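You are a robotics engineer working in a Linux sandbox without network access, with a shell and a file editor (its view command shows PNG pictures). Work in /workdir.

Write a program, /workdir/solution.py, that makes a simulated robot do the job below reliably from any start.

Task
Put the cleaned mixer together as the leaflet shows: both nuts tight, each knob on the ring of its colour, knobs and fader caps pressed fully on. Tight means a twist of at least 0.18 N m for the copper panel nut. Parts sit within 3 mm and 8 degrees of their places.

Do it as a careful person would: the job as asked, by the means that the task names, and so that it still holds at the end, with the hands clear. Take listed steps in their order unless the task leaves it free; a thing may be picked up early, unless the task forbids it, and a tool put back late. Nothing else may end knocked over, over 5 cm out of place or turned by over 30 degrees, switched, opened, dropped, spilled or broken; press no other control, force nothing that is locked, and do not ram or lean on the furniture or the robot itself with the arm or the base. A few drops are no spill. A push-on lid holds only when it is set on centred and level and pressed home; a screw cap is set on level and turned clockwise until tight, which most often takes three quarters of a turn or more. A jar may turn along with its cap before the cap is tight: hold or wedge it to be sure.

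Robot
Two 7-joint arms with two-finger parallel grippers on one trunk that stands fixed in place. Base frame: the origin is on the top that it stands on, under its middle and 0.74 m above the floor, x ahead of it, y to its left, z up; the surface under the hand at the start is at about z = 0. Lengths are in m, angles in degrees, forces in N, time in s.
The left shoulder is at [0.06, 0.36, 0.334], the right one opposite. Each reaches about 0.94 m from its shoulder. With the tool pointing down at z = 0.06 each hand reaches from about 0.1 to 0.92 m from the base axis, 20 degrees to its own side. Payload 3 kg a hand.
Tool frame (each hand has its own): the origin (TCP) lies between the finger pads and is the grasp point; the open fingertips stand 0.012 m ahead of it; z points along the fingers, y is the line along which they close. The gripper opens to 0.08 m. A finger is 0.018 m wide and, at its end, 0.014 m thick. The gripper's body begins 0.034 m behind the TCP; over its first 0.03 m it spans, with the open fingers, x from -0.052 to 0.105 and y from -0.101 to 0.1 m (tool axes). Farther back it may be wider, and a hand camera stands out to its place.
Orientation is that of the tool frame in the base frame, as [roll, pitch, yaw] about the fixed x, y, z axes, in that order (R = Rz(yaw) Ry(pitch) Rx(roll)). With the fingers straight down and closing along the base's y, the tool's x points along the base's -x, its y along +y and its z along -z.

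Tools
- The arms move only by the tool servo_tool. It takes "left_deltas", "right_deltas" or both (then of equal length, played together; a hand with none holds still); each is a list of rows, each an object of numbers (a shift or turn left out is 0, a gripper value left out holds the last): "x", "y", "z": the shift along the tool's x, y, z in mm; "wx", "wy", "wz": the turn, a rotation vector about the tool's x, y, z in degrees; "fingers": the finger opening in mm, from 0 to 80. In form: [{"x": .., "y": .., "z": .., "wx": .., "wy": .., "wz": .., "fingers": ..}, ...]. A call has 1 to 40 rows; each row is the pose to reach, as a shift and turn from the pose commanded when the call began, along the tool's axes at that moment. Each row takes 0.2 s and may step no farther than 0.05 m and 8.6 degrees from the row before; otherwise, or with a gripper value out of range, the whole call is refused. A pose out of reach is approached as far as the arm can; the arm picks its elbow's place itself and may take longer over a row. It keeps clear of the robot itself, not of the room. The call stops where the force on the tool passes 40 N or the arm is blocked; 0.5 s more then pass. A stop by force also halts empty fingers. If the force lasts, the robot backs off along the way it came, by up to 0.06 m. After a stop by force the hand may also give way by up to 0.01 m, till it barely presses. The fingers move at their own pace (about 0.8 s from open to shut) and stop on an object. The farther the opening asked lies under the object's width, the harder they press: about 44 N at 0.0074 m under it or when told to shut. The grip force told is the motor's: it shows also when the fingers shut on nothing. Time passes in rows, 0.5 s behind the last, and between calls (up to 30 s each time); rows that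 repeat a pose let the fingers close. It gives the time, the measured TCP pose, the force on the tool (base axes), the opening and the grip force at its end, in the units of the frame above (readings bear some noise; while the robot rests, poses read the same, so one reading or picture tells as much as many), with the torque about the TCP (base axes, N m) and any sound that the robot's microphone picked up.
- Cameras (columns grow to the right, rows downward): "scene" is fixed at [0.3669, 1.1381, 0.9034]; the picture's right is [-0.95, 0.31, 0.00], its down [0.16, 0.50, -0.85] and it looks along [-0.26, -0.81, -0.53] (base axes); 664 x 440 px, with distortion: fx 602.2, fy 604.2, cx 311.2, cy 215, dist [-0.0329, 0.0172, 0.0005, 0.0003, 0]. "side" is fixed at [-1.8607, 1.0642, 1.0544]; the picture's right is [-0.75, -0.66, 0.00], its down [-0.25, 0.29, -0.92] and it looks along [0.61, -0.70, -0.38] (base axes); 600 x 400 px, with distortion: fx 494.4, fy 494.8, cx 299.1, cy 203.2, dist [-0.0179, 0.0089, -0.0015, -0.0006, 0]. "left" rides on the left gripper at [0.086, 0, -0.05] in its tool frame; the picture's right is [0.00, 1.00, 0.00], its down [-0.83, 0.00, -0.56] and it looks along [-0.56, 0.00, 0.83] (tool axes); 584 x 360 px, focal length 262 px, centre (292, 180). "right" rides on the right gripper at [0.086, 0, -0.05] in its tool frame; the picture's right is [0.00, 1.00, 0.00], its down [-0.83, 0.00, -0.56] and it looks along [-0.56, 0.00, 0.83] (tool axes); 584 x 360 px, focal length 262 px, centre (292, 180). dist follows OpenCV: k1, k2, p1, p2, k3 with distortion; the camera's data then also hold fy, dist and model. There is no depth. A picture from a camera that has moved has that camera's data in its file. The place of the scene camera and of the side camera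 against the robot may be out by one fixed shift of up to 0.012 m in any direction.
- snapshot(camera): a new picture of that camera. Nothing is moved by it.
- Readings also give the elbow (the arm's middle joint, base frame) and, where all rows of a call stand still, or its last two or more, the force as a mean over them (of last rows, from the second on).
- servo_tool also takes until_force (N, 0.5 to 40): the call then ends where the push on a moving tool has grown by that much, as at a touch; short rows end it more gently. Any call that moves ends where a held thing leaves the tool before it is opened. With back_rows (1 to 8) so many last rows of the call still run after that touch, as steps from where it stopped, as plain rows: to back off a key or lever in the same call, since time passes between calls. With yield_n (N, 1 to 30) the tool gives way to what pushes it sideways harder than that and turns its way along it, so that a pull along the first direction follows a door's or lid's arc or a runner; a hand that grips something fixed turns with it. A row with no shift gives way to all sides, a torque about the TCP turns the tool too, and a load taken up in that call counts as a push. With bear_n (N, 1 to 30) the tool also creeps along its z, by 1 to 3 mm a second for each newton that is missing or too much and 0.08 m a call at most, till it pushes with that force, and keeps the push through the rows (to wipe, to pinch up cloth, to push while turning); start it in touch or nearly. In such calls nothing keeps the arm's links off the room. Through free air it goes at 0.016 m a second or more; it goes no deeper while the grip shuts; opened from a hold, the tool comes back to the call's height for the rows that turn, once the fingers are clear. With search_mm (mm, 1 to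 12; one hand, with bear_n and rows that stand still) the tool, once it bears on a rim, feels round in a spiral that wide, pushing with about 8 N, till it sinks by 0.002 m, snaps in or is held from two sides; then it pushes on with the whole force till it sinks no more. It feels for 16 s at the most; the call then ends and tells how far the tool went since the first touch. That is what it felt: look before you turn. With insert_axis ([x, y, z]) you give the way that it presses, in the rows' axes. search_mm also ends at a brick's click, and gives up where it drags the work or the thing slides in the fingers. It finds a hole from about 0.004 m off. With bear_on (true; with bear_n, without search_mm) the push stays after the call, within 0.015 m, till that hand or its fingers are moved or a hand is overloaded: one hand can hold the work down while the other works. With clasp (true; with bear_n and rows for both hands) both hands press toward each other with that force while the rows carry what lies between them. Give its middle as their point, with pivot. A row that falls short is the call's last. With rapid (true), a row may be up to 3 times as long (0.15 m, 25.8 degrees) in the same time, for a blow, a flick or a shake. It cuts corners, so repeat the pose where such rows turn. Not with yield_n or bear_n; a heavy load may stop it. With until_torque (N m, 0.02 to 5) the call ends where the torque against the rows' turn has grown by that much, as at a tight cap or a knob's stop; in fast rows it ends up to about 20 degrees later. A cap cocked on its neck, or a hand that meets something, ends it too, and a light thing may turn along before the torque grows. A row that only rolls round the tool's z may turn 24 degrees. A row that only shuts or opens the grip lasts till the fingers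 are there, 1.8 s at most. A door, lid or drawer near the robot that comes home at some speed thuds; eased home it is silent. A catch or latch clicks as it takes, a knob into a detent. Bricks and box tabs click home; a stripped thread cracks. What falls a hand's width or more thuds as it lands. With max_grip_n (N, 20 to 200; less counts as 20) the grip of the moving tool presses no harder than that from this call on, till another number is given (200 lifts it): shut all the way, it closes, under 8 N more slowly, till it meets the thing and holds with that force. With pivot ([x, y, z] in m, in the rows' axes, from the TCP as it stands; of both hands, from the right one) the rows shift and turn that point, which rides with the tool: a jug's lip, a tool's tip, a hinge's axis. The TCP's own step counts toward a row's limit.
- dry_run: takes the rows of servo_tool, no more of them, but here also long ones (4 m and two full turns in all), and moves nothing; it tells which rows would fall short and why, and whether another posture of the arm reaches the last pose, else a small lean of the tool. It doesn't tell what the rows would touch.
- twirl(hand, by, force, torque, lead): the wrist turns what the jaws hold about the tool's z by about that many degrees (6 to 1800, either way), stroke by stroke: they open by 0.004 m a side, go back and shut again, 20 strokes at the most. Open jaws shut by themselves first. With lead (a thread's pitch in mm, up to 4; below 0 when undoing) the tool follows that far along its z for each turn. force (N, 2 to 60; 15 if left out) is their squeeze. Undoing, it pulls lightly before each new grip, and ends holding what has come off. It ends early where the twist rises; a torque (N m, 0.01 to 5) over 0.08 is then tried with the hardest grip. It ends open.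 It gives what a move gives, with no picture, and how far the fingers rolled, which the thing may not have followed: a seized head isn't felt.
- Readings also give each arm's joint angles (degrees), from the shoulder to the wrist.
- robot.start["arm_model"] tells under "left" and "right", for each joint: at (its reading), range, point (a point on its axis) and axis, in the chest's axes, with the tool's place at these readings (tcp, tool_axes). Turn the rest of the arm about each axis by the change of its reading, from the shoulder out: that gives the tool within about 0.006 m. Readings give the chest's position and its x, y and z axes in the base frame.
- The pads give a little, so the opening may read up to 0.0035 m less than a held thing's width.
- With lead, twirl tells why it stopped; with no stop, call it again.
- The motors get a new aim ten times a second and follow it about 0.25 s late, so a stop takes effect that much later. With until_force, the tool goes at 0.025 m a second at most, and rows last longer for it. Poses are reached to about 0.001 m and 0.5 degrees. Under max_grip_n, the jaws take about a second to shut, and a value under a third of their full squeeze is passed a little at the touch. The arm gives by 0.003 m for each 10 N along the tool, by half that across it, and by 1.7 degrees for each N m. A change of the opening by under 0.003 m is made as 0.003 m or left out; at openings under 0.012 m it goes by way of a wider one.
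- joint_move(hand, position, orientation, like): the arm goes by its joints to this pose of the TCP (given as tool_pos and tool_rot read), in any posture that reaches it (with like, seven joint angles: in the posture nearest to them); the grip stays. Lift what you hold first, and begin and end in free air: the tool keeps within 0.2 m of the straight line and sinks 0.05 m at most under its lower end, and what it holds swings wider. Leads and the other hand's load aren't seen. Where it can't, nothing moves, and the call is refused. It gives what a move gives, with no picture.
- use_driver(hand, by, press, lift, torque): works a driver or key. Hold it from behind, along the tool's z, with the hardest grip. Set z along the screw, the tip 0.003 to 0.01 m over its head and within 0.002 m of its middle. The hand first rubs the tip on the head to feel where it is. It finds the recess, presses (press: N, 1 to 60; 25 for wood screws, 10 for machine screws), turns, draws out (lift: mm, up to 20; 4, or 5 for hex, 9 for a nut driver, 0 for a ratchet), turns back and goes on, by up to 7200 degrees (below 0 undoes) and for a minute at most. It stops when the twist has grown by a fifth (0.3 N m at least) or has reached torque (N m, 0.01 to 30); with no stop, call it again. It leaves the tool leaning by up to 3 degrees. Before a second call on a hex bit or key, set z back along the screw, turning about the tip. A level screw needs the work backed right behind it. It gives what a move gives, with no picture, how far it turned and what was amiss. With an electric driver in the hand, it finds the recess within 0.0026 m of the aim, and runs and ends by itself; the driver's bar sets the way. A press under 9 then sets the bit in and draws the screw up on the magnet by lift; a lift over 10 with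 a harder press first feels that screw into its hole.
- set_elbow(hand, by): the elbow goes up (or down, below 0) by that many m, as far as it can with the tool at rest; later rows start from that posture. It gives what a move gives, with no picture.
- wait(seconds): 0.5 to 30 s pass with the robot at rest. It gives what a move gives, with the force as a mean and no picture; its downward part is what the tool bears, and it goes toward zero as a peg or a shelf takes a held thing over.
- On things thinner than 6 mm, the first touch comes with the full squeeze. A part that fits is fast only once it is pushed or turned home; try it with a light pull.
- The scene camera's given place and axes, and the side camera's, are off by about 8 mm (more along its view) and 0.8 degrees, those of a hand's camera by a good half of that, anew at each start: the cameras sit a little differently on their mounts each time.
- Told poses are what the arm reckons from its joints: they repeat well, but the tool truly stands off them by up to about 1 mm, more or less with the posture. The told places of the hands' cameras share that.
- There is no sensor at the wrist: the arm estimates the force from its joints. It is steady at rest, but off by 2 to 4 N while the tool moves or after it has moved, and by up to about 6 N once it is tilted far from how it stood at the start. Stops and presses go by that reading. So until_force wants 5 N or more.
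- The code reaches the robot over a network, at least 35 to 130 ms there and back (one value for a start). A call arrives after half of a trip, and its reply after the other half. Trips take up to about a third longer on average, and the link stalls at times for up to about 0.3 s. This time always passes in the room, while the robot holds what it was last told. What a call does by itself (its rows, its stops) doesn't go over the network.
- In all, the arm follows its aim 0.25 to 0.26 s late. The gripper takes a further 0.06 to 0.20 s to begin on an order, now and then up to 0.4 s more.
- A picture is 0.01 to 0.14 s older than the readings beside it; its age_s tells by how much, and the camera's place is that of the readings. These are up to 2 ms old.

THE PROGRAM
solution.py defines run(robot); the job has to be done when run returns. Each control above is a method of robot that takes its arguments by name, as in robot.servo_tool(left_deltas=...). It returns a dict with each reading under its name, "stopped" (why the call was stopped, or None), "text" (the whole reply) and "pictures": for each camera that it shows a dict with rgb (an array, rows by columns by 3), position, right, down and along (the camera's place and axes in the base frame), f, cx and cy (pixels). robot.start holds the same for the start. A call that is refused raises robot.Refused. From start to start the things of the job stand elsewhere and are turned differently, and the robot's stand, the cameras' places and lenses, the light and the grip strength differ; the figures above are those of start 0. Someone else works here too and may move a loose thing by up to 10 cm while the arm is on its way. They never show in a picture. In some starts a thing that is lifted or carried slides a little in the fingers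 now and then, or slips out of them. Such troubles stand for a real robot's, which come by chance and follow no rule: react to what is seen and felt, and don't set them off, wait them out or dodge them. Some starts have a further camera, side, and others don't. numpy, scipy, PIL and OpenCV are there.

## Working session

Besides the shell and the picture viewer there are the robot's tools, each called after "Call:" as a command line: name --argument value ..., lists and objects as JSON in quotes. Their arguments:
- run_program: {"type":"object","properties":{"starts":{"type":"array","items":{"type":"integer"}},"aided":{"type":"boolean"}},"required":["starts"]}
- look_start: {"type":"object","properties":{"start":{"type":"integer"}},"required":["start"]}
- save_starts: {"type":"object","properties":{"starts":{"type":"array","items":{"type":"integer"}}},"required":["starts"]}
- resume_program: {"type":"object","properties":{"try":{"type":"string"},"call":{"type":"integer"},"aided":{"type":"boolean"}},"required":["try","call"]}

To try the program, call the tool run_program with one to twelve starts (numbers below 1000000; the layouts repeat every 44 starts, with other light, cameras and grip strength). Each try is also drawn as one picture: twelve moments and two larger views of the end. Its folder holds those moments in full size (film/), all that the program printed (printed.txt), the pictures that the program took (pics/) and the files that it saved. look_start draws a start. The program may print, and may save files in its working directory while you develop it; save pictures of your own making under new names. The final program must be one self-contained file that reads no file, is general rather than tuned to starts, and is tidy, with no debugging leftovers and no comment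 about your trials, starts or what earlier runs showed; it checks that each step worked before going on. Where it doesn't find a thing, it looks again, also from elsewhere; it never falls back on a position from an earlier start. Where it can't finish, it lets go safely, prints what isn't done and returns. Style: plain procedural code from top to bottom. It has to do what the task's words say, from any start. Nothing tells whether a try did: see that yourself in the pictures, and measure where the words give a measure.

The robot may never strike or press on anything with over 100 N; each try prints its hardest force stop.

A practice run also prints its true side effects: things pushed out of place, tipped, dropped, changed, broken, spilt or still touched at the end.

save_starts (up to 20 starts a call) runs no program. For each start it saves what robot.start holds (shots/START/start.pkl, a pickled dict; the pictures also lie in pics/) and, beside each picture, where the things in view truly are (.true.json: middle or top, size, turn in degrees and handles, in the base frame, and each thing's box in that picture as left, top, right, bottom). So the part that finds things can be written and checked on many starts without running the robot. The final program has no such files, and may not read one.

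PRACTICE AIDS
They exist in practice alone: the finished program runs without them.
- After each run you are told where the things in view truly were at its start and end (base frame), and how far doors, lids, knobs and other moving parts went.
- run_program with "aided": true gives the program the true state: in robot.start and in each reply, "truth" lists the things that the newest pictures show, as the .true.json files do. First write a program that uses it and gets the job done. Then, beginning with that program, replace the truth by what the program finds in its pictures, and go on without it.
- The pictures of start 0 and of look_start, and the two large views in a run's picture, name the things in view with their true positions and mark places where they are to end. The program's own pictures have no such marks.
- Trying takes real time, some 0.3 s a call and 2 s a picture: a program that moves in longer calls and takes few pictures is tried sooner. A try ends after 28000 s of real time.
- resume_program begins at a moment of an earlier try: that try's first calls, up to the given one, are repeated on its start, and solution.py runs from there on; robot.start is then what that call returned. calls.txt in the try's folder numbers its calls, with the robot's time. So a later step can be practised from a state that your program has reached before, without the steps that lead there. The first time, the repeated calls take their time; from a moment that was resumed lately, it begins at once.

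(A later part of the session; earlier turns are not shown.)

```bash
cd /workdir && cat src/40_models.py src/45_scene.py
```

```text
# ------------------------------------------------------------------ the large parts
# Their frames: x towards the mixer's rear, z up. Dimensions in mm.

CHANNELS = (-55, 0, 55)
BLUE_X, WHITE_X, LEVER_X, PIN_X = 38, 3, -40, 65
STUDS = ((66, -91), (66, 91))
BOARD_Z = 12 * MM
PANEL_Z = 26.5 * MM                         # its upper face where it lies at first
RAIL_Z, RIM_Z = 18 * MM, 40 * MM            # above the case's foot
PCB, PLATE = 1.6 * MM, 2 * MM               # thicknesses


def ramp(value, low, high):
    return np.clip((value - low) / (high - low), 0, 1)


def tint(rgb, weights):
    return rgb @ weights / (rgb.sum(-1) + 30)


def panel_channels(rgb):
    grey = rgb.mean(-1).astype(np.float32)
    return np.dstack([ramp(tint(rgb, BLUE), 0.15, 0.3), ramp(grey / (cv2.blur(grey, (9, 9)) + 5), 0.85, 0.6)])


def panel_pattern(x, y):
    y = np.abs(np.abs(y) - np.where(np.abs(y) > 27, 55, 0))
    r = np.hypot(x - BLUE_X, y)
    return np.dstack([1.0 * ((r > 5) & (r < 12)) - 0.5 * ((r > 15) & (r < 20)),
                      1.0 * ((np.abs(x - LEVER_X) < 20) & (y < 2.5) | (np.hypot(x - WHITE_X, y) < 4))])


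def case_channels(rgb):
    grey = rgb.mean(-1).astype(np.float32)
    return np.dstack([ramp(grey / (cv2.blur(grey, (21, 21)) + 5), 1.1, 1.6) * ramp(tint(rgb, BLUE), -0.1, -0.05),
                      ramp(tint(rgb, BLUE), -0.08, -0.03) * ramp(grey, 130, 90) * ramp(tint(rgb, BLUE), 0.25, 0.15)])


def case_pattern(x, y):
    x, y = np.abs(x), np.abs(y)
    return np.dstack([1.0 * ((np.abs(x - PIN_X) < 6) & (y < 78)) - 0.3 * ((x < 50) & (y < 90)),
                      0.1 * ((x < 50) & (y < 90))])


def card_channels(rgb):
    blue, green = tint(rgb, np.array([0, -1, 1])), tint(rgb, GREEN)
    return np.dstack([ramp(green, -0.025, 0.005) * ramp(blue, 0.09, 0.05) * ramp(np.maximum(green, -blue), 0, 0.02),
                      ramp(blue, 0.0, 0.04) * ramp(green, 0.03, 0.08)])


def card_pattern(x, y):
    inside, near = (np.abs(x) < 71) & (np.abs(y) < 19), (np.abs(x) < 84) & (np.abs(y) < 31)
    fader = (np.abs(x + 37) < 26) & (np.abs(y) < 10)
    pots = (np.abs(np.abs(x - 20) - 17.5) < 10) & (np.abs(y) < 10)
    return np.dstack([1.0 * (inside & ~fader & ~pots) - 0.6 * (near & ~inside),
                      1.0 * pots - 0.5 * fader - 0.6 * (near & ~inside)])


PANEL = {    # origin: the middle of its upper face
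    'edges': np.vstack([circle(BLUE_X, y, 0, 12.5, BLUE, 24) for y in CHANNELS] +
                       [circle(WHITE_X, y, 0, 4.8, -LIGHT, 10) for y in CHANNELS] +
                       [rectangle((-60.7, -19.3), (y - 2.75, y + 2.75), 0, -LIGHT, step=6) for y in CHANNELS] +
                       [circle(x, y, 0, 3.5, -LIGHT, 8) for x, y in STUDS]),
    'boxes': [box((-46, 26), (y - 6, y + 6), (19, 30)) for y in (-92.5, 92.5)] +
             [box((x - 5, x + 5), (y - 5, y + 5), (0, 20)) for x in (-40, 20) for y in (-92.5, 92.5)],
    'channels': panel_channels, 'pattern': panel_pattern, 'radius': 0.095, 'size': (0.085, 0.105)}

CASE = {     # origin: midway between the upper faces of its rails
    'edges': np.vstack([rectangle((x - 7, x + 7), (-80, 80), 0, LIGHT, wall=-1) for x in (-PIN_X, PIN_X)]),
    'boxes': [box((-85, -82), (-105, 105), (-18, 22)), box((82, 85), (-105, 105), (-18, 22)),
              box((-85, 85), (-105, -102), (-18, 22)), box((-85, 85), (102, 105), (-18, 22)),
              box((56, 85), (-105, -83), (-18, 22)), box((56, 85), (83, 105), (-18, 22))] +
             [box((x - 4, x + 4), (y - 4, y + 4), (0, 9)) for x in (-PIN_X, PIN_X) for y in CHANNELS],
    'channels': case_channels, 'pattern': case_pattern, 'radius': 0.11, 'size': (0.085, 0.105)}

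CARD = {     # origin: the middle of the circuit board's upper face
    'edges': np.vstack([rectangle((-72, 72), (-20, 20), 0, GREEN, wall=1.6, step=3)] +
                       [rectangle((x - 8, x + 8), (-7.5, 7.5), 12, np.array([0, -1.0, 1]), wall=-1) for x in (WHITE_X, BLUE_X)]),
    'boxes': [box((-60, -15), (-6, 6), (0, 12)), box((-45, -35), (-2, 2), (0, 37)),
              box((16, 23), (-17, -10), (0, 10)), box((48, 56), (10, 17), (0, 10))] +
             [box((x - 8, x + 8), (-7.5, 7.5), (0, 12)) for x in (WHITE_X, BLUE_X)] +
             [box((x - 4, x + 4), (-4, 4), (0, 37)) for x in (WHITE_X, BLUE_X)],
    'channels': card_channels, 'pattern': card_pattern, 'radius': 0.085, 'size': (0.09, 0.025)}

LYING = (20, 20, 0.5, 0.1, 0.1, 10)         # slack of a thing that lies flat at a known height
FREE = (20, 20, 10, 5, 5, 10)


def panel_in(view, z):
    """The panel's pose, if the view shows it at about that level."""
    rough, score = match(view, PANEL, z)[0]
    T, share = max((fit([view], PANEL, rough @ pose((0, y * MM, 0)), FREE, (6, 4, 3, 2, 2)) for y in CHANNELS), key=lambda r: r[1])
    return T if score > 0.4 and share > 0.6 else None


def card_near(view, rough):
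    """A card's pose from a rough one, turned so that its pots are at +x; None if it isn't there."""
    tops = np.array([(x, y, 12) for x in (BLUE_X - 6, BLUE_X - 4, BLUE_X + 4, BLUE_X + 6) for y in (-6, -4, 4, 6)]) * MM
    T, share = fit([view], CARD, rough, FREE)
    blue = [tint(sample(view['rgb'], project(view, apply(T, tops * (side, 1, 1)))), BLUE).mean() for side in (1, -1)]
    if blue[1] > blue[0]:
        T, share = fit([view], CARD, T @ pose(rot=turn('z', 180)), FREE)
    return T if share > 0.8 and visible(view, apply(T, CARD['edges'][:, :3])).mean() > 0.5 else None


def leaflet_in(views, case):
    """The middle of the leaflet's foot, from where its pale paper meets the table behind the case."""
    local = np.array([(x, y, 0) for x in (-9, -5, 5, 9) for y in range(-250, 251, 5)]) * MM
    inside = (local[:, 0] > 0) & (np.abs(local[:, 1]) < 0.21)
    options = [pose((*apply(case, (x, y, 0))[:2], 0), turn('z', yaw_of(case) + yaw))
               for x in np.arange(0.1, 0.16, 0.004) for y in np.arange(-0.16, 0.161, 0.008) for yaw in (-2, 0, 2)]
    points, paper = np.array([apply(T, local) for T in options]), 0
    for view in views:
        rgb = sample(view['rgb'], project(view, points))
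        pale = ramp(tint(rgb, BLUE), -0.14, -0.08) * ramp(rgb.mean(-1), 50, 70)
        paper += (2 * pale - 1) * visible(view, points.reshape(-1, 3)).reshape(pale.shape)
    return options[np.argmax(paper @ np.where(inside, 1, -1))]


def mount_from(views, panel):
    """How the camera sits on its hand, and the panel's pose, from several views of the panel; None if they disagree."""
    poses = [panel_in(view, panel[2, 3]) for view in views]
    if any(T is None for T in poses):
        return None
    seen = [(view, find_edges(view, PANEL, T, 2)) for view, T in zip(views, poses)]

    def errors(p):
        mount, T = nudge(p[:6]), panel @ nudge(p[6:])
        return [misses(view, hits, T, view['told'] @ mount)[hits[3]] for view, hits in seen] + \
               [p[:3] / 0.01, p[3:6] / 0.004, p[9:11] / 0.002, [on_strips * (T[2, 3] - PANEL_Z) / 0.00003]]

    best, on_strips = np.zeros(12), False
    for loss in ('linear', 'linear', 'soft_l1'):
        best = least_squares(lambda p: np.concatenate(errors(p)), best, loss=loss, f_scale=0.3, x_scale=0.01).x
        on_strips = abs((panel @ nudge(best[6:]))[2, 3] - PANEL_Z) < 5 * MM and tilt_of(panel @ nudge(best[6:])) < 2.5
    note('calibration', views[0]['hand'], best[:3] / MM, np.degrees(best[3:6]), [round(np.median(np.abs(e)), 2) for e in errors(best)[:len(seen)]])
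    if max(np.median(np.abs(e)) for e in errors(best)[:len(seen)]) > 0.7:
        return None
    return nudge(best[:6]), panel @ nudge(best[6:])


# ------------------------------------------------------------------ what stands where

# Things are dicts with their 'kind' and 'pose', fitted ones also with their 'place' on the mixer.
# 'rest' is where the panel lay at first, on its strips. 'board' is where the case stood at first, on the work board.
# 'ghosts' are poses where a part seemed to lie twice, and there was none.
SCENE = {}
SEAT_Z = {'card': PCB, 'panel': 24 * MM, 'nut': 31 * MM, 'blue': 35 * MM, 'white': 35 * MM, 'cap': 34 * MM}     # in the case's frame
MAP_CORNER, MAP_SIZE = np.array([-0.2, -0.9]), (1000, 1800)      # a height map with 1 mm cells
CASE_BODY = [box((-85, 85), (-105, 105), (-18, -15))] + [box((x - 7, x + 7), (-80, 80), (-18, 0)) for x in (-PIN_X, PIN_X)] + \
            [box((x - 3, x + 3), (y - 3, y + 3), (22, 32)) for x, y in STUDS] + CASE['boxes']
CARD_BODY = [box((x, x + 24), (-20, 20), (-1.6, 0)) for x in range(-72, 72, 24)] + CARD['boxes']
PANEL_BODY = [box((-85, 85), (y, y + 30), (-2, 0)) for y in range(-105, 105, 30)] + PANEL['boxes']
FIXTURES = {'board': [box((-205, 105), (-400, 400), (-30, -18))], 'case': CASE_BODY, 'rest': [box((-75, 75), (-90, 90), (-14, -2))],
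            'leaflet': [box((x - 3, 190), (-220, 220), (0, min(2 * x + 8, 275))) for x in range(0, 136, 4)]}
MODEL = {'card': CARD, 'panel': PANEL}


def seat_on(case, kind, place):
    return case @ pose((place[0] * MM, place[1] * MM, SEAT_Z[kind]))


def is_fitted(kind, place):
    return any(thing['kind'] == kind and thing['place'] == place for thing in SCENE['fitted'])


def loose(kind):
    return [thing for thing in SCENE['cards'] + SCENE['loose'] if thing['kind'] == kind]


def forget(thing):
    for name in ('cards', 'loose', 'fitted'):
        SCENE[name] = [other for other in SCENE[name] if other is not thing]


def note_fitted(thing, place):
    forget(thing)
    thing.update(place=place, pose=seat_on(SCENE['case'], thing['kind'], place), views=[])
    SCENE['fitted'].append(thing)


def level_at(T, z):
    return pose((*T[:2, 3], z), turn('z', yaw_of(T)))


def note_case(case):
    """Takes a new pose of the case into the scene, with all that is fitted to it."""
    SCENE['case'] = level_at(case, BOARD_Z + RAIL_Z)
    for thing in SCENE['fitted']:
        thing['pose'] = seat_on(SCENE['case'], thing['kind'], thing['place'])


def mixer_model(in_the_way=()):
    """The outline of the case with all that is fitted so far."""
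    edges, boxes = [CASE['edges']], CASE['boxes'] + list(in_the_way)
    for thing in SCENE['fitted']:
        kind, offset = thing['kind'], seat_on(np.eye(4), thing['kind'], thing['place'])[:3, 3]
        if kind in MODEL:
            edges.append(MODEL[kind]['edges'] + np.r_[offset, np.zeros(7)])
            boxes += [b + offset for b in (CARD_BODY if kind == 'card' else PANEL_BODY)]
        else:
            boxes.append(offset + np.outer((-0.5, 0.5), SIZE[kind]))
    return {'edges': np.vstack(edges), 'boxes': boxes}


def case_near(views, rough):
    """The case's pose from a rough one, with the share of its edges that agree."""
    if abs(yaw_of(rough)) > 90:
        rough = rough @ pose(rot=turn('z', 180))
    model, shifts = mixer_model(), (0, -10, 10, -20, 20, -30, 30) + ((-55, 55) if is_fitted('panel', (0, 0)) else ())
    return max((fit(views, model, rough @ pose((0, y * MM, 0)), (20, 20, 1, 0.1, 0.1, 10)) for y in shifts), key=lambda r: r[1])


def corners(low_high):
    return np.array([(x, y, z) for x in low_high[:, 0] for y in low_high[:, 1] for z in low_high[:, 2]])


def solids(without):
    """The corner points of everything that the hand has to keep clear of."""
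    found = [apply(SCENE[name], corners(b)) for name, boxes in FIXTURES.items() for b in boxes]
    for thing in SCENE['cards'] + SCENE['loose'] + SCENE['fitted'] + [SCENE['panel']]:
        if not any(thing is other for other in without):
            found += [apply(thing['pose'], points) for points in BODY[thing['kind']]]
    return found


def relief(margin=0.0, without=()):
    """Height map of the scene, with everything grown sideways by the margin."""
    heights = np.zeros(MAP_SIZE, np.float32)
    for points in sorted(solids(without), key=lambda p: p[:, 2].max()):
        cells = np.round((points[:, :2] - MAP_CORNER)[:, ::-1] / MM).astype(np.int32)
        cv2.fillConvexPoly(heights, cv2.convexHull(cells), float(points[:, 2].max()))
    size = 2 * round(margin / MM) + 1
    return cv2.dilate(heights, cv2.getStructuringElement(cv2.MORPH_ELLIPSE, (size, size)))


def ground(heights, points):
    cells = np.clip(np.round((points[..., :2] - MAP_CORNER) / MM).astype(int), 0, np.array(MAP_SIZE) - 1)
    return heights[cells[..., 0], cells[..., 1]]


def headroom(heights, points):
    """How far the points are above the height map, at the least."""
    return (points[..., 2] - ground(heights, points)).min(-1)
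```

```bash
cd /workdir && cat src/30_vision.py src/50_parts.py
```

```text
# ------------------------------------------------------------------ cameras

CAMERA = pose((0.086, 0, -0.05), np.array([[0, 1, 0], [-0.8264, 0, -0.5631], [-0.5631, 0, 0.8264]]).T)
MOUNT = {}      # per hand: where its camera really sits against its told pose
LIGHT = np.array([1, 1, 1]) / 3
GREEN = np.array([-1.0, 1, 0])
BLUE = np.array([-1.0, 0, 1])


def viewpoint(target, distance, yaw, pitch):
    """Tool pose from which the hand's camera looks at the target."""
    T = downward((0, 0, 0), yaw, pitch)
    return pose(np.asarray(target) - apply(T @ CAMERA, (0, 0, distance))) @ T


def develop(raw):
    """The picture smoothed, and once more on a scale of light on which blur shifts no edge."""
    raw = np.asarray(raw, np.float32)
    return {'rgb': cv2.GaussianBlur(raw, (0, 0), 0.6), 'light': cv2.GaussianBlur((raw / 140) ** 1.5 * 140, (0, 0), 0.6)}


def look(robot, hand):
    pic = robot.snapshot(camera=hand)['pictures'][hand]
    axes = Rotation.from_matrix(np.array([pic['right'], pic['down'], pic['along']]).T).as_matrix()
    view = {'hand': hand, 'told': pose(pic['position'], axes), 'f': pic['f'], 'tool': tool(hand),
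            'centre': np.array([pic['cx'], pic['cy']]) - 0.5, 'opening': opening(hand), **develop(pic['rgb'])}
    record(view, pic)
    return view


def eye(view):
    return view['told'] @ MOUNT[view['hand']]


def project(view, points, camera=None):
    q = apply(inv(eye(view) if camera is None else camera), points)
    return q[..., :2] / np.maximum(q[..., 2:], 1e-3) * view['f'] + view['centre']


def on_level(view, pixels, z):
    """Where the rays through the pixels meet the level z."""
    E, uv = eye(view), (np.asarray(pixels) - view['centre']) / view['f']
    rays = np.concatenate([uv, np.ones(uv.shape[:-1] + (1,))], -1) @ E[:3, :3].T
    return E[:3, 3] + rays * (z - E[2, 3]) / np.minimum(rays[..., 2:], -0.05)


def sample(image, pixels):
    uv = np.asarray(pixels, np.float32)
    grid = uv if uv.ndim == 3 else uv.reshape(1, -1, 2)
    out = cv2.remap(image, grid[..., 0], grid[..., 1], cv2.INTER_LINEAR, borderMode=cv2.BORDER_REPLICATE)
    return out.reshape(uv.shape[:-1] + image.shape[2:])


def in_frame(view, pixels, margin=3):
    return ((pixels > margin) & (pixels < np.array(view['rgb'].shape[1::-1]) - 1 - margin)).all(-1)


def box(x, y, z):
    """A box from its three ranges in mm."""
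    return np.array([x, y, z], float).T * MM


def screened(origin, points, boxes):
    """Which of the points cannot be seen from the origin for the boxes."""
    hidden = np.zeros(len(points), bool)
    rays = points - origin
    rays = np.where(np.abs(rays) < 1e-9, 1e-9, rays)
    for low, high in boxes:
        a, b = (low - origin) / rays, (high - origin) / rays
        enter, leave = np.minimum(a, b).max(1), np.maximum(a, b).min(1)
        hidden |= (enter < leave) & (leave > 0) & (enter < 1 - 0.5 * MM / norm(rays))
    return hidden


def finger_boxes(width, margin=0.0):
    w = width / MM / 2
    return [box((-x - margin, x + margin), sorted((s * (w + y0 - margin), s * (w + y1 + margin))), (z0, z1 + margin))
            for s in (-1, 1) for x, y0, y1, z0, z1 in ((9, 0, 14, -10, 12), (10.5, 3, 21, -22, -10), (11, 3, 27, -40, -22))]


def visible(view, points):
    T = inv(view['tool'])
    behind = screened(apply(T, eye(view)[:3, 3]), apply(T, points), finger_boxes(view['opening'], 1.5))
    return in_frame(view, project(view, points)) & ~behind


# ------------------------------------------------------------------ fitting outlines to pictures
# An outline has one row per edge point: place (3), outward normal (3), the colour weights that are
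# higher inside than outside (3), and how far a wall hangs below it (negative: skip it if the wall shows).

def rectangle(x, y, z, colour, wall=0.0, step=5):
    rows = []
    for k, normal in enumerate((-1, 1)):
        for t in np.linspace(y[0] + 2, y[1] - 2, max(2, int((y[1] - y[0]) / step))):
            rows.append([x[k], t, z, normal, 0, 0])
        for t in np.linspace(x[0] + 2, x[1] - 2, max(2, int((x[1] - x[0]) / step))):
            rows.append([t, y[k], z, 0, normal, 0])
    return np.array([np.r_[np.multiply(r[:3], MM), r[3:], colour, wall * MM] for r in rows])


def circle(x, y, z, radius, colour, count, wall=0.0):
    """With a negative radius the normals point inwards."""
    angles = np.arange(count) * 2 * np.pi / count
    return np.array([np.r_[np.array([x + radius * c, y + radius * s, z]) * MM, c, s, 0, colour, wall * MM]
                     for c, s in zip(np.cos(angles), np.sin(angles))])


def strongest_edge(profiles, offsets, reach):
    """Per profile, the offset (pixels) and height of its steepest fall."""
    fall = profiles[:, :-4] - profiles[:, 4:]
    offsets = offsets[2:-2]
    k = np.argmax((fall * (1 - 0.4 * (offsets / reach) ** 2))[:, 1:-1], 1) + 1
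    a, b, c = (fall[np.arange(len(k)), k + i] for i in (-1, 0, 1))
    return offsets[k] + 0.5 * np.clip(0.5 * (a - c) / np.minimum(a - 2 * b + c, -1e-6), -1, 1), b


def find_edges(view, model, T, reach):
    """Looks across the model's edges; gives their points, the pixels found, the normals there, and which were found."""
    edges, origin = model['edges'], apply(inv(T), eye(view)[:3, 3])
    points, normals = edges[:, :3].copy(), edges[:, 3:6]
    wall = np.where(((origin - points) * normals).sum(1) > 0, edges[:, 9], 0)
    points[:, 2] -= wall
    keep = (wall >= 0) & ~screened(origin, points + normals * 0.6 * MM, model['boxes']) & visible(view, apply(T, points))
    points, normals, colours = points[keep], normals[keep], edges[keep, 6:9]
    if not keep.any():
        return points, np.zeros((0, 2)), np.zeros((0, 2)), np.zeros(0, bool)
    at = project(view, apply(T, points))
    along = unit(project(view, apply(T, points + np.cross(normals, UP) * 0.1 * MM)) - at)
    across = along[:, ::-1] * (1, -1)
    across *= np.sign(((project(view, apply(T, points + normals * 0.1 * MM)) - at) * across).sum(1))[:, None]
    offsets = np.arange(-reach - 1.5, reach + 1.6, 0.5)
    profiles = (sample(view['light'], at[:, None] + across[:, None] * offsets[:, None]) * colours[:, None]).sum(2)
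    offset, height = strongest_edge(profiles, offsets, reach)
    return points, at + across * offset[:, None], across, height > 5


def misses(view, hits, T, camera=None):
    points, pixels, across, _ = hits
    return ((project(view, apply(T, points), camera) - pixels) * across).sum(1)


def fit(views, model, T, slack, reaches=(8, 5, 3, 2), finder=find_edges):
    """Moves pose T, held back by the slack (mm and degrees, own axes), until the model's edges lie on
    those in the views. Gives the pose and the share of the visible edge points that agree."""
    prior, stiffness = inv(T), 0.5 / np.r_[np.multiply(slack[:3], MM), np.radians(slack[3:])]
    for reach in reaches:
        hits = [finder(view, model, T, reach) for view in views]
        found = np.concatenate([h[3] for h in hits])
        if found.sum() < 8:
            return T, 0.0
        for _ in range(3):
            r, *moved = [np.concatenate([misses(view, h, T @ nudge(d)) for view, h in zip(views, hits)])
                         for d in np.vstack([np.zeros(6), np.eye(6) * 1e-6])]
            J = (np.array(moved) - r).T / 1e-6
            weight = found / (1 + (r / max(0.4, reach / 3 - 0.3)) ** 2)
            H = J.T @ (J * weight[:, None]) + np.diag(stiffness ** 2)
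            T = T @ nudge(-np.linalg.solve(H, J.T @ (weight * r) + stiffness ** 2 * six_of(prior @ T)))
    return T, np.mean(found & (np.abs(r) < 1.0))


def match(view, model, z, count=1):
    """Rough poses, with their scores, where the model's picture from above fits the level z."""
    cell = 2.5 * MM
    middle = on_level(view, view['centre'], z)
    xs, ys = (middle[i] + np.arange(-150, 151) * cell for i in (0, 1))
    ground = np.stack(np.broadcast_arrays(xs[None], ys[:, None], z), -1)
    pixels = project(view, ground)
    image = model['channels'](sample(cv2.GaussianBlur(view['rgb'], (0, 0), 1), pixels)).astype(np.float32)
    image[~in_frame(view, pixels)] = 0
    half = int(model['radius'] / cell)
    grid = np.stack(np.meshgrid(*[np.arange(-half, half + 1) * cell / MM] * 2), -1)
    best, best_yaw = np.full((301 - 2 * half,) * 2, -1.0), np.zeros((301 - 2 * half,) * 2)
    for yaw in range(-180, 180, 4):
        local = grid @ turn('z', yaw)[:2, :2]
        pattern = model['pattern'](local[..., 0], local[..., 1]).astype(np.float32)
        score = cv2.matchTemplate(image, pattern, cv2.TM_CCORR) / np.maximum(pattern, 0).sum()
        best_yaw[score > best] = yaw
        best = np.maximum(best, score)
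    results = []
    for _ in range(count):
        row, col = np.unravel_index(np.argmax(best), best.shape)
        T = pose((xs[col + half], ys[row + half], z), turn('z', best_yaw[row, col]))
        results.append((T, best[row, col]))
        local = apply(inv(T), ground[half:-half, half:-half])
        best[(np.abs(local[..., :2]) < model['size']).all(-1)] = -1
    return results




# ------------------------------------------------------------------ the small parts
# A skin has one row per surface point: place (3), normal (3), area, and what it shows: 0 body, 1 mark, 2 slot.
# The origin is the middle of the part and z points to its top.

def lathe(profile, step=1.2):
    """Skin of a round part from its outline: (radius, height, mark) from the top's middle to the bottom's."""
    rows = []
    for (r0, z0, mark), (r1, z1, _) in zip(profile, profile[1:]):
        length = np.hypot(r1 - r0, z1 - z0)
        bands = max(1, round(length / step))
        for s in (np.arange(bands) + 0.5) / bands:
            r, z = r0 + s * (r1 - r0), z0 + s * (z1 - z0)
            count = max(4, round(2 * np.pi * r / step))
            for a in (np.arange(count) + s * bands / 2) * 2 * np.pi / count:
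                out, up = (z0 - z1) / length, (r1 - r0) / length
                rows.append([r * np.cos(a), r * np.sin(a), z, out * np.cos(a), out * np.sin(a), up,
                             2 * np.pi * r / count * length / bands, mark])
    return np.array(rows) * [MM, MM, MM, 1, 1, 1, 1, 1]


def brick(size, step=1.15):
    """Skin of a box with a stripe across its top and a slot in its bottom."""
    rows = []
    for k in range(3):
        u, v = (np.linspace(-n / 2, n / 2, 2 * round(n / step) + 1)[1::2] for n in (size[(k + 1) % 3], size[(k + 2) % 3]))
        for side in (-1, 1):
            for a in u:
                for b in v:
                    shows = 0 if k < 2 else abs(a) < 1.5 if side > 0 else 2 * (abs(a) < 4 and abs(b) < 1.3)
                    rows.append(np.r_[np.roll([side * size[k] / 2, a, b], k) * MM, side * np.eye(3)[k], (u[1] - u[0]) * (v[1] - v[0]), shows])
    return np.array(rows)


NAMES = {'nut': 'nut', 'blue': 'blue knob', 'white': 'white knob', 'cap': 'fader cap'}
SMALL_STEPS = [('nut', stud) for stud in STUDS] + \
              [(kind, (x, y)) for kind, x in (('blue', BLUE_X), ('white', WHITE_X), ('cap', LEVER_X)) for y in CHANNELS]
KNOB_SKIN = lathe([(0, 9, 1), (5, 9, 0), (7.8, 9, 0), (8.4, -9, 0), (0, -9, 0)])
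SKIN = {'nut': lathe([(0, 7, 1), (2.8, 7, 0), (11.8, 7, 0), (11.8, -3, 0), (6, -7, 0), (2.8, -7, 1), (0, -7, 0)], 1.4),
        'blue': KNOB_SKIN, 'white': KNOB_SKIN, 'cap': brick((22, 14, 15))}
SIZE = {kind: np.array(size) * MM for kind, size in
        {'nut': (24, 24, 14), 'blue': (17, 17, 18), 'white': (17, 17, 18), 'cap': (22, 14, 15)}.items()}
BODY = {'card': [corners(b) for b in CARD_BODY], 'panel': [corners(b) for b in PANEL_BODY],
        **{kind: [skin[::3, :3]] for kind, skin in SKIN.items()}}
MARK = {kind: {'edges': edges, 'boxes': []} for kind, edges in {       # the outline of what each part has on its top
    'nut': circle(0, 0, 7, 3, -LIGHT, 14), 'blue': circle(0, 0, 9, 5, np.array([1, 0, 0]), 16),
    'white': circle(0, 0, 9, -5.1, LIGHT, 28, wall=-1),
    'cap': rectangle((-1, 1), (-7, 7), 7.5, np.array([0, 0.5, 0.5]), step=2)}.items()}
NUT_FACES = {angle: {'edges': np.vstack([MARK['nut']['edges'], circle(0, 0, z, 11.7, np.array([1, -0.5, -0.5]), 20)]), 'boxes': []}
             for angle, z in ((0, 7), (180, 3))}                       # its hole and rim, upright and upside down
CHANCE = np.random.default_rng(0)


def hues(rgb):
    """Per kind of part, how much each pixel has its colour, with the least that counts."""
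    light = np.log(rgb + 6)
    red, yellow = light[..., 0] - light[..., 1], light[..., 1] - light[..., 2]
    glare = ramp(rgb.mean(-1), 155, 190) * ramp(yellow, 0.03, 0.09)
    return {'nut': (np.maximum(np.minimum(red - 0.3 * yellow, 0.8 * yellow + 0.05), 0.32 * glare), 0.2),
            'cap': (np.minimum(red - yellow, red + 0.15), 0.25),
            'blue': (np.minimum(-yellow, 0.8 * (red - yellow) + 0.3), 0.15),
            'white': (-np.abs(red + yellow - 0.03) - 0.5 * np.abs(red - yellow), -0.25)}


def pixel_rays(view, pixels, depth):
    uv = (pixels - view['centre']) / view['f']
    return apply(eye(view), np.concatenate([uv, np.ones(uv.shape[:-1] + (1,))], -1) * depth)


def accounted_for(view, pixels):
    """Which of the pixels show the panel's coloured rings or a small part that is fitted already."""
    mask = np.zeros(view['rgb'].shape[:2], np.float32)
    shapes = [apply(SCENE['panel']['pose'], circle(x, y, 0, 14, LIGHT, 16)[:, :3]) for x in (BLUE_X, WHITE_X) for y in CHANNELS]
    shapes += [apply(part['pose'], 1.15 * BODY[part['kind']][0]) for part in SCENE['fitted'] if part['kind'] in SKIN]
    for points in shapes:
        if apply(inv(eye(view)), points)[:, 2].min() > 0.02:
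            cv2.fillConvexPoly(mask, cv2.convexHull(np.int32(np.round(project(view, points)))), 1)
    return sample(mask, pixels) > 0.5


def evidence(view, kind, centre):
    """For the picture's patch round a part: how much each pixel speaks for its body, its mark and its slot, and whether it counts."""
    depth = apply(inv(eye(view)), centre)[2]
    scale = view['f'] / max(depth, 0.05) * MM
    half = int(32 * scale)
    corner = np.round(project(view, centre)) - half
    pixels = corner + np.stack(np.meshgrid(*[np.arange(2 * half + 1)] * 2), -1)
    seen = visible(view, pixel_rays(view, pixels.reshape(-1, 2), depth)).reshape(pixels.shape[:2])
    seen &= ~accounted_for(view, pixels)
    if centre[2] < BOARD_Z + 3 * MM:        # on the table, the board's edge may hide some of it
        rays = apply(inv(SCENE['board']), np.vstack([eye(view)[:3, 3], pixel_rays(view, pixels.reshape(-1, 2), depth - 8 * MM)]))
        seen &= ~screened(rays[0], rays[1:], FIXTURES['board']).reshape(seen.shape)
    radius = norm(pixels - corner - half) / scale
    if seen[radius < 12].mean() < 0.35 or not seen[radius > 20].any():
        return None
    rgb = sample(view['rgb'], pixels)
    hue, least = hues(rgb)[kind]
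    inside, outside = np.percentile(hue[seen & (radius < 12)], 80), np.percentile(hue[seen & (radius > 20)], 65)
    middle = np.clip(0.5 * (inside + outside), least - 0.15, least + 0.2)
    own = ramp(hue, *(middle + np.array([-1, 1]) * np.clip(0.25 * (inside - outside), 0.025, 0.1)))
    shine = rgb.min(-1) if kind in ('blue', 'cap') else rgb.mean(-1)
    core = seen & (radius < 12) & (own > 0.5)
    level = np.percentile(shine[core], 70 if kind == 'white' else 50) if core.any() else 100
    slot = np.zeros_like(own)
    if kind in ('blue', 'cap'):
        wide, narrow = np.ones((int(7 * scale) | 1,) * 2), np.ones((int(4.5 * scale) + 1 | 1,) * 2)
        near = cv2.blur(own, wide.shape)
        if kind == 'cap':       # its stripe and slot are narrow, unlike a face in the light or in the shade
            level = np.maximum(level, cv2.morphologyEx(shine, cv2.MORPH_OPEN, narrow))
            slot = ramp(rgb[..., 0] / (cv2.morphologyEx(rgb[..., 0], cv2.MORPH_CLOSE, narrow) + 1), 0.85, 0.65) * ramp(near, 0.5, 0.6)
        mark = ramp(shine / (level + 8), 1.25, 1.9) * ramp(cv2.dilate(near, wide), 0.2, 0.4) * ramp(rgb[..., 2] / rgb[..., 1], 0.8, 0.9)
    else:
        mark = ramp(shine / level, 0.75, 0.5) * (ramp(hue, -0.6, -0.35) if kind == 'white' else 1)
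    body = own if kind == 'nut' else own * (1 - mark) * (1 - slot)
    maps = np.dstack([2 * body - 1, 3 * mark - 1.5, 3 * slot - 1, np.ones_like(own)]) * seen[..., None]
    return {'corner': corner, 'maps': np.float32(maps), 'seen': seen, 'depth': depth, 'view': view}


def cover(patch, skin, places, turns):
    """For many poses at once: the evidence under the part's image, and the most that it could be."""
    view = patch['view']
    camera = inv(eye(view))
    R, t = np.float32(camera[:3, :3] @ turns).transpose(0, 2, 1), np.float32(apply(camera, places))[:, None]
    skin = np.float32(skin)
    points, normals = skin[:, :3] @ R + t, skin[:, 3:6] @ R
    depth = points[..., 2]
    area = np.maximum(-(points * normals).sum(-1), 0) * skin[:, 6] * (patch['depth'] ** 2 / depth ** 3)
    pixels = points[..., :2] / depth[..., None] * view['f'] + np.float32(view['centre'] - patch['corner'])
    values, total = sample(patch['maps'], pixels), skin[:, 6].sum() / 4
    return (area * values[:, np.arange(len(skin)), np.int32(skin[:, 7])]).sum(1) / total, (area * values[..., 3]).sum(1) / total


def lean(kind, turns):
    """How far (degrees) the part leans from the nearest way in which it can lie flat."""
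    up = np.abs(turns[..., 2, :])
    flat = up.max(-1) if kind == 'cap' else np.maximum(up[..., 2], norm(up[..., :2]))
    return np.degrees(np.arccos(np.clip(flat, 0, 1)))


def improve(score, T, spread, rounds, count):
    """Random search round the pose, with a spread (mm and degrees, base axes) that narrows from round to round."""
    place, rot = T[:3, 3], T[:3, :3]
    for k in range(rounds):
        steps = CHANCE.normal(size=(count, 6)) * np.r_[np.multiply(spread[:3], MM), np.radians(spread[3:])] * 0.78 ** k
        steps[0] = 0
        step = steps[np.argsort(-score(place + steps[:, :3], spin(steps[:, 3:]) @ rot))[:max(2, count // 12)]].mean(0)
        place, rot = place + step[:3], spin(step[3:]) @ rot
    return score(place[None], rot[None])[0], pose(place, rot)


def ways_to_lie(kind):
    if kind == 'cap':
        return [turn('z', yaw) @ turn(axis, angle) for axis, angle, span in (('x', 0, 180), ('x', 180, 180), ('x', 90, 360), ('y', 90, 360))
                for yaw in range(0, span, 45)]
    return [np.eye(3), turn('x', 180)] + [turn('z', yaw) @ turn('x', 90) for yaw in range(0, 360, 45)]


def agreement(view, part):
    """How well the part stands out at its pose in the view (up to 1), or None if the view doesn't show the place."""
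    T, skin = part['pose'], SKIN[part['kind']]
    patch = evidence(view, part['kind'], T[:3, 3])
    if patch is None:
        return None
    found, most = cover(patch, skin, T[None, :3, 3], T[None, :3, :3])
    outside = np.ones(patch['seen'].shape, np.uint8)
    cv2.fillConvexPoly(outside, cv2.convexHull(np.int32(np.round(project(view, apply(T, skin[:, :3])) - patch['corner']))), 0)
    away = cv2.distanceTransform(outside, cv2.DIST_L2, 3) * patch['depth'] / view['f']
    ring = (away > 2.5 * MM) & (away < 10 * MM) & patch['seen']
    return found[0] / most[0] - 0.75 * (patch['maps'][ring, 0].mean() + 1) if most[0] > 0.3 and ring.any() else None


def fit_part(part, views, heights):
    """Finds how a loose part lies, from the views that show it."""
    kind, skin, centre = part['kind'], SKIN[part['kind']], part['pose'][:3, 3]
    patches = sorted(filter(None, (evidence(view, kind, centre) for view in views)), key=lambda p: p['depth'])[:3]
    if not patches:
        return
    weights = np.array([p['depth'] ** -2 for p in patches])
    bed = np.minimum(cv2.erode(heights, np.ones((17, 17))), BOARD_Z)

    def gaps(places, turns):
        return headroom(heights, skin[::5, :3] @ turns.transpose(0, 2, 1) + places[:, None])

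    def score(places, turns, every=1):
        seen = sum(w * cover(p, skin[::every], places, turns)[0] for w, p in zip(weights, patches)) / weights.sum()
        sunk = np.maximum(ground(bed, places) + SIZE[kind].min() / 2 - 1.5 * MM - places[:, 2], 0) / MM
        as_left = part.get('handled', False) * (turns[..., 2] @ part['pose'][:3, 2] > 0.7)
        afloat = np.minimum(np.abs(gaps(places, turns)) / MM, 4)
        return seen + 0.03 * as_left - 0.012 * afloat - 0.1 * sunk - 0.004 * np.minimum(lean(kind, turns), 12)

    floor = ground(heights, centre)
    starts = [pose((*centre[:2], floor - (skin[:, :3] @ rot[2]).min()), rot) for rot in ways_to_lie(kind)] + [part['pose']]
    rough = [improve(lambda p, r: score(p, r, 3), T, (3, 3, 1, 3, 3, 16), 5, 30) for T in starts]
    rough.sort(key=lambda r: -r[0])
    fine = [improve(score, T, spread, 12, 48) for _, T in rough[:3] for spread in ((1, 1, 1, 2, 2, 8), (2, 2, 3, 16, 16, 12))]
    T = max(fine, key=lambda r: r[0])[1]
    alike = [T @ pose(rot=turn('x', angle)) for angle in range(0, 360, 90 if kind == 'cap' else 180)]
    T = max((improve(score, T, (0.7, 0.7, 0.7, 4, 4, 4), 8, 48) for T in alike), key=lambda r: r[0])[1]
    if lean(kind, T[:3, :3]) < 7:
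        T = squared(kind, T, UP)
        sink = gaps(T[None, :3, 3], T[None, :3, :3])[0]
        if abs(sink) < 4 * MM:
            T = improve(score, raised(T, -sink), (0.8, 0.8, 0, 0, 0, 3), 8, 36)[1]
    part['pose'] = T


def squared(kind, T, direction):
    """The part turned by the least angle that makes it lie flat against a face that looks in the direction."""
    own = direction @ T[:3, :3]
    if kind == 'cap' or abs(own[2]) > 0.7:
        axis = np.eye(3)[np.argmax(np.abs(own))] * np.sign(own[np.argmax(np.abs(own))])
    else:
        axis = unit(own * (1, 1, 0))
    return pose(T[:3, 3], spin(swing(T[:3, :3] @ axis, direction)) @ T[:3, :3])


def spots(view, kind, z):
    """Places on the level z where a patch of the kind's colour and size stands out, with how well it does."""
    cell = 1.5 * MM
    middle = on_level(view, view['centre'], z)
    places = np.stack(np.broadcast_arrays(*[middle[i] + np.expand_dims(np.arange(-230, 231) * cell, i) for i in (0, 1)], z), -1)
    pixels = project(view, places)
    hue, least = hues(sample(view['rgb'], pixels))[kind]
    seen = visible(view, places[::3, ::3].reshape(-1, 3)).reshape(154, 154)
    seen = cv2.erode(cv2.resize(np.float32(seen), hue.shape), np.ones((9, 9))) > 0.99
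    around = cv2.blur(np.float32(hue), (41, 41))
    own = np.float32(ramp(hue, least - 0.03, least + 0.03) * ramp(hue - around, 0.02, 0.08) * ~accounted_for(view, pixels))
    radius = norm(np.stack(np.meshgrid(*[np.arange(-17, 18)] * 2), -1)) * cell
    core, ring = radius < 0.45 * SIZE[kind][:2].mean(), (radius > 0.019) & (radius < 0.025)
    score = cv2.filter2D(own, -1, np.float32(core / core.sum() - 1.5 * ring / ring.sum())) * seen
    score = cv2.GaussianBlur(np.float32(score), (0, 0), 1)
    peaks = (score == cv2.dilate(score, np.ones((17, 17)))) & (score > 0.35)
    return sorted(zip(score[peaks], places[peaks]), key=lambda s: -s[0])
```

```bash
cd /workdir && cat dev/dbg.py dev/build.sh dev/sum.sh dev/notes.sh dev/edit.py dev/lib.py; ls dev runs | head -120
```

```text
import pickle, time, base64, zlib, traceback
np.set_printoptions(precision=2, suppress=True, linewidth=200)
LOG = []
OUT = []
DBG = {'calls': 0, 'truth': None}
class Proxy:
    def __init__(self, robot):
        self._r = robot; self.start = robot.start; self.Refused = robot.Refused
    def __getattr__(self, name):
        f = getattr(self._r, name)
        def g(**kw):
            DBG['calls'] += 1
            try:
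                r = f(**kw)
            except self.Refused as e:
                note('  REFUSED', name, str(e)[:300]); raise
            if r.get('truth'): DBG['truth'] = r['truth']
            if name not in ('snapshot', 'servo_tool', 'dry_run'):
                NOW.update(r); h = kw.get('hand', 'left')
                note('  ' + name, {k: (np.round(v, 3).tolist() if k in ('position', 'orientation', 'like') else v) for k, v in kw.items() if k not in ('orientation', 'like')}, 'stopped:', r['stopped'], 'pos', np.array(r[h + '_tool_pos']) * 1000, 'F', r[h + '_ft_force'], 'M', r[h + '_moment'], 'w', r[h + '_gripper_width'], 'q', r[h + '_joint angles'], extra_text(r))
            return r
        return g
def begin(robot):
    OUT[:] = [open('notes.txt', 'w')]
    DBG['truth'] = DBG['truth0'] = robot.start.get('truth')
    if robot.start.get('clock', 0) > 1 and STATE: restore(STATE)
    return Proxy(robot)
TAG = ['']
def note(*a):
    if OUT:
        print('[%6.1f #%d]' % (NOW.get('clock', 0), DBG['calls']), *a, file=OUT[0], flush=True)
    else:
        print(*a)
def extra_text(reply):
    return ' | '.join([l for l in reply['text'].split('\n') if l.split(':')[0] not in KNOWN and 'joints allow' not in l and 'stops so far' not in l and 'mean force' not in l and l != reply['stopped']])[:500]
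def trace(rows, options, reply):
    if reply['stopped'] or set(options) - {'until_force', 'max_grip_n'} or DBG.get('verbose') or list(rows.values())[0][-1].get('wz', 0) > 30 and 'x' not in list(rows.values())[0][-1]:
        h = list(rows)[0]
        note('  servo', list(rows), len(rows[h]), options, 'stopped:', short(reply['stopped']), 'pos', np.array(reply[h + '_tool_pos']) * 1000, 'F', reply[h + '_ft_force'], 'M', reply[h + '_moment'], 'w', reply[h + '_gripper_width'], reply[h + '_gripper_force'])
    if extra_text(reply): note('   text:', extra_text(reply))
KNOWN = {'head pan, tilt', 'clock', 'chest position', 'chest axes', 'truth'} | {h + k for h in ('left', 'right') for k in ('_tool_pos', '_tool_rot', '_ft_force', '_moment', '_gripper_width', '_gripper_force', '_joint angles', '_elbow')}
def record(view, pic):
    d = {k: v for k, v in view.items() if k not in ('rgb', 'light')}
    d.update(jpg=cv2.imencode('.jpg', np.asarray(pic['rgb'])[..., ::-1], [cv2.IMWRITE_JPEG_QUALITY, 97, cv2.IMWRITE_JPEG_SAMPLING_FACTOR, cv2.IMWRITE_JPEG_SAMPLING_FACTOR_444])[1], tag=TAG[0], clock=NOW.get('clock'), mount=MOUNT.get(view['hand']), truth=DBG['truth'], q=NOW[view['hand'] + '_joint angles'], call=DBG['calls'])
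    view['id'] = d['id'] = len(LOG)
    LOG.append(d)
def dump(**extra):
    pickle.dump(dict(views=LOG[:40], mount=dict(MOUNT), scene=slim(), measured=MEASURED, **extra), open('log.pkl', 'wb'))
    for k in range(40, len(LOG), 40): pickle.dump(LOG[k:k + 40], open('log_%03d.pkl' % k, 'wb'))
def checkpoint(name):
    if any(abs(DBG['calls'] - c) < 1 for c in DBG.setdefault('cps', [])) and name in ('cards', 'panel'): return
    DBG['cps'].append(DBG['calls'])
    note('CHECKPOINT', name)
    pickle.dump(dict(mount=dict(MOUNT), scene=slim(), measured=MEASURED, calls=DBG['calls'], now={k: v for k, v in NOW.items() if k not in ('pictures', 'text')}, truth0=DBG['truth0']), open('cp_%s.pkl' % name, 'wb'))
def restore(blob):
    d = pickle.loads(zlib.decompress(base64.b64decode(blob)))
    MOUNT.update(d['mount']); SCENE.update(d['scene']); MEASURED.update(d.get('measured', {})); DBG['calls'] = d['calls']; DBG['truth0'] = d['truth0']
    for k, v in d['now'].items(): NOW.setdefault(k, v)
    upgrade()
def upgrade():
    SCENE.setdefault('ghosts', [])
    if 'board' not in SCENE and 'case' in SCENE:
        SCENE['board'] = SCENE['case']
        for h in HANDS:
            if (h, 'case') in MEASURED: MEASURED[h] = MEASURED[h, 'case']
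        for c, y in zip([t for t in SCENE['fitted'] if t['kind'] == 'card'], (55, 0, -55)): c['place'] = (0, y)
        if gap(SCENE['panel']['pose'], SCENE['case'])[0] < 0.04: note_fitted(SCENE['panel'], (0, 0))
def show(T):
    return '(%.1f %.1f %.1f | yaw %.1f tilt %.1f)' % (*(T[:3, 3] * 1000), yaw_of(T), tilt_of(T))
def truth_near(name, xyz):
    ts = [t for t in DBG['truth'] or [] if name in t['name']]
    if not ts: return None
    t = min(ts, key=lambda t: norm(np.array(t['centre']) - xyz))
    return t['centre'], t['yaw'], t['tilt']
def load(run):
    D = pickle.load(open(run + '/log.pkl', 'rb'))
    for f in sorted(glob.glob(run + '/log_*.pkl')): D['views'] += pickle.load(open(f, 'rb'))
    MOUNT.update(D['mount']); SCENE.clear(); SCENE.update(D.get('scene', {})); MEASURED.update(D.get('measured', {})); upgrade()
    for v in D['views']:
        if 'jpg' in v: v['raw'] = cv2.imdecode(v['jpg'], 1)[..., ::-1].copy()
        v.update(develop(v['raw']))
    return D
def short(s):
    return s and s.split('; the commanded')[0].replace('the force on the tool changed by as much as was asked', 'touch').replace('stopped in ', '')

def slim():
    return {k: [dict(t, views=[]) if isinstance(t, dict) and t.get('views') else t for t in v] if isinstance(v, list) else v for k, v in SCENE.items()}
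def describe(T):
    ln, roll = lean_and_roll(T)
    return '(%.0f %.0f %.1f yaw %.0f pitch %.0f)' % (*(T[:3, 3] * 1000), roll, np.degrees(ln @ turn('z', roll)[:, 1]))
TRUE_NAME = {'nut': 'panel nut', 'blue': 'blue knob', 'white': 'white knob', 'cap': 'fader cap', 'card': 'card', 'panel': 'mixer panel'}
def check(kind, T):
    c = apply(T, {'card': (0, 0, 0.0175), 'panel': (0, 0, 0.0135)}.get(kind, (0, 0, 0)))
    t = truth_near(TRUE_NAME[kind], c)
    return '' if t is None else 'TRUE-est %s tilt %d/%d%s' % (np.round((np.array(t[0]) - c) * 1000, 1), t[2], tilt_of(T), ' dyaw %.0f' % wrap(t[1] + 90 - yaw_of(T), 180) if kind in ('card', 'panel', 'cap') else '')
#!/bin/bash
# build.sh main.py [checkpoint.pkl] : development build
cd /workdir; cat src/*.py dev/dbg.py > solution.py
if [ -n "$2" ]; then python3 -c "
import sys,zlib,base64,pickle
b=open('$2','rb').read(); print('STATE =',repr(base64.b64encode(zlib.compress(b)).decode())); print('call',pickle.loads(b)['calls'],file=sys.stderr)" >> solution.py; else echo "STATE = None" >> solution.py; fi
cat "$1" >> solution.py; python3 -c "import ast;ast.parse(open('solution.py').read())"
#!/bin/bash
# sum.sh prefix : one line per run with the troubles
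for r in /workdir/runs/$1_*; do n=$r/notes.txt; echo "$(basename $r) lost $(grep -c ' lost ' $n) slips $(grep -c 'travel stopped.*left the tool' $n) stops $(grep 'travel stopped\|parking stopped' $n | grep -vc 'left the tool') nograsp $(grep -c 'no grasp' $n) setdown $(grep -c 'set down' $n) dry $(grep -c 'dry run fails' $n) jm $(grep -c ' joint_move' $n) probes $(grep 'rests at' $n | grep -vc '\[0. 0.\]') tip $(grep -c fingertip $n) limit $(grep -c 'its limit' $n) leant $(grep -c 'leant\|blocked' $n) tight $(grep -o 'round [0-9]*' $n | cut -c7- | tr '\n' ,) $(grep -o 'END.*' $n)"; done
#!/bin/bash
# notes.sh run [from-call] [to-call] [width]: condensed notes
python3 - "$@" <<'PY'
import sys,re
a=sys.argv; lo=int(a[2]) if len(a)>2 else 0; hi=int(a[3]) if len(a)>3 else 10**9; W=int(a[4]) if len(a)>4 else 170
n=0; c=0; last=None
for l in open('/workdir/runs/'+a[1]+'/notes.txt'):
    m=re.match(r'\[ *([\d.]+) #(\d+)\]',l)
    if m: c=int(m[2])
    if not lo<=c<=hi: continue
    if 'dry run fails' in l: n+=1; continue
    if n: print('   (%d dry runs failed)'%n); n=0
    l=re.sub(r"np.float64|servo |stopped: |\(\w+ hand\)|, 'insert_axis': \[.*?\]|'","",l.rstrip())
    l=re.sub(r' +',' ',l)
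    body=l.split(']',1)[-1]
    if body!=last: print(l[:W])
    last=body
PY
def sub(f, a, b, n=1):
    s = open(f).read()
    assert s.count(a) >= 1, (f, a)
    open(f, 'w').write(s.replace(a, b) if n == 0 else s.replace(a, b, n))
def cut(f, start, end, new):
    s = open(f).read(); i = s.index(start); j = s.index(end, i) if end else len(s)
    open(f, 'w').write(s[:i] + new + s[j:])
import glob
for _f in sorted(glob.glob('/workdir/src/*.py')) + ['/workdir/dev/dbg.py']:
    exec(compile(open(_f).read(), _f, 'exec'))
def save(f, im): cv2.imwrite(f, np.ascontiguousarray(np.clip(im, 0, 255).astype(np.uint8)[..., ::-1]))
def tile(ims, cols):
    H = max(i.shape[0] for i in ims); W = max(i.shape[1] for i in ims)
    M = np.zeros(((len(ims) + cols - 1) // cols * H, cols * W, 3), np.uint8)
    for k, i in enumerate(ims): M[k // cols * H:k // cols * H + i.shape[0], k % cols * W:k % cols * W + i.shape[1]] = np.clip(i, 0, 255)
    return M
def overlay(view, model, T, sc=2, finder=None):
    im = cv2.resize(np.clip(view['rgb'], 0, 255).astype(np.uint8), None, fx=sc, fy=sc, interpolation=cv2.INTER_CUBIC)
    hits = (finder or find_edges)(view, model, T, 2)
    if len(hits[0]):
        r = misses(view, hits, T)
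        for p, ok, e in zip(project(view, apply(T, hits[0])), hits[3], r):
            cv2.circle(im, tuple(np.round((p + 0.5) * sc - 0.5).astype(int).tolist()), 1, (255, 255, 0) if ok and abs(e) < 1 else (255, 0, 255), -1)
    return im
def old_views(run, tag, hand):
    out = []
    for l in pickle.load(open(run + '/log.pkl', 'rb')):
        if l['tag'] == tag and l['h'] == hand:
            pic = l['pic']
            axes = Rotation.from_matrix(np.array([pic['right'], pic['down'], pic['along']]).T).as_matrix()
            out.append({'hand': hand, 'rgb': cv2.GaussianBlur(np.asarray(pic['rgb'], np.float32), (0, 0), 0.6), 'told': pose(pic['position'], axes), 'f': pic['f'], 'centre': np.array([pic['cx'], pic['cy']]) - 0.5, 'tool': pose(l['pos'], turn('xyz', l['rot'])), 'opening': l['w']})
    return out
dev:
a1.py
a10.py
a11.py
a12.py
a13.py
a14.py
a15.py
a16.py
a17.py
a18.py
a19.py
a2.py
a20.py
a21.py
a3.py
a30.py
a31.py
a32.py
a33.py
a34.py
a35.py
a36.py
a4.py
a40.py
a41.py
a42.py
a43.py
a44.py
a5.py
a50.py
a51.py
a52.py
a53.py
a6.py
a7.py
a8.py
a9.py
base.py
bench.py
build.sh
cal_left0.npy
cal_right0.npy
dbg.py
e20.py
edit.py
empty.py
fake.py
geo.py
kin.py
lib.py
m1.py
m2.py
m3.py
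m_park.py
m_q.py
m_reach.py
m_stuck.py
mont.py
notes.sh
p1.py
p2.py
p3.py
p4.py
sum.sh
t1.py
t2.py
tools.py

runs:
002_start1
003_start0
004_start0
005_start10
005_start15
005_start17
005_start2
005_start6
005_start8
006_start0
006_start1
006_start3
006_start4
007_start0
007_start3
008_start0
008_start16
008_start3
009_start3
010_start0
011_start3
012_start3
013_start19
013_start4
013_start9
014_start19
015_start1
015_start14
015_start15
015_start18
015_start19
015_start3
015_start4
015_start9
016_start3
017_start9
018_start10
018_start12
018_start14
018_start15
018_start17
018_start2
018_start3
018_start8
019_start2
020_start15
021_start0
021_start10
021_start11
021_start14
```

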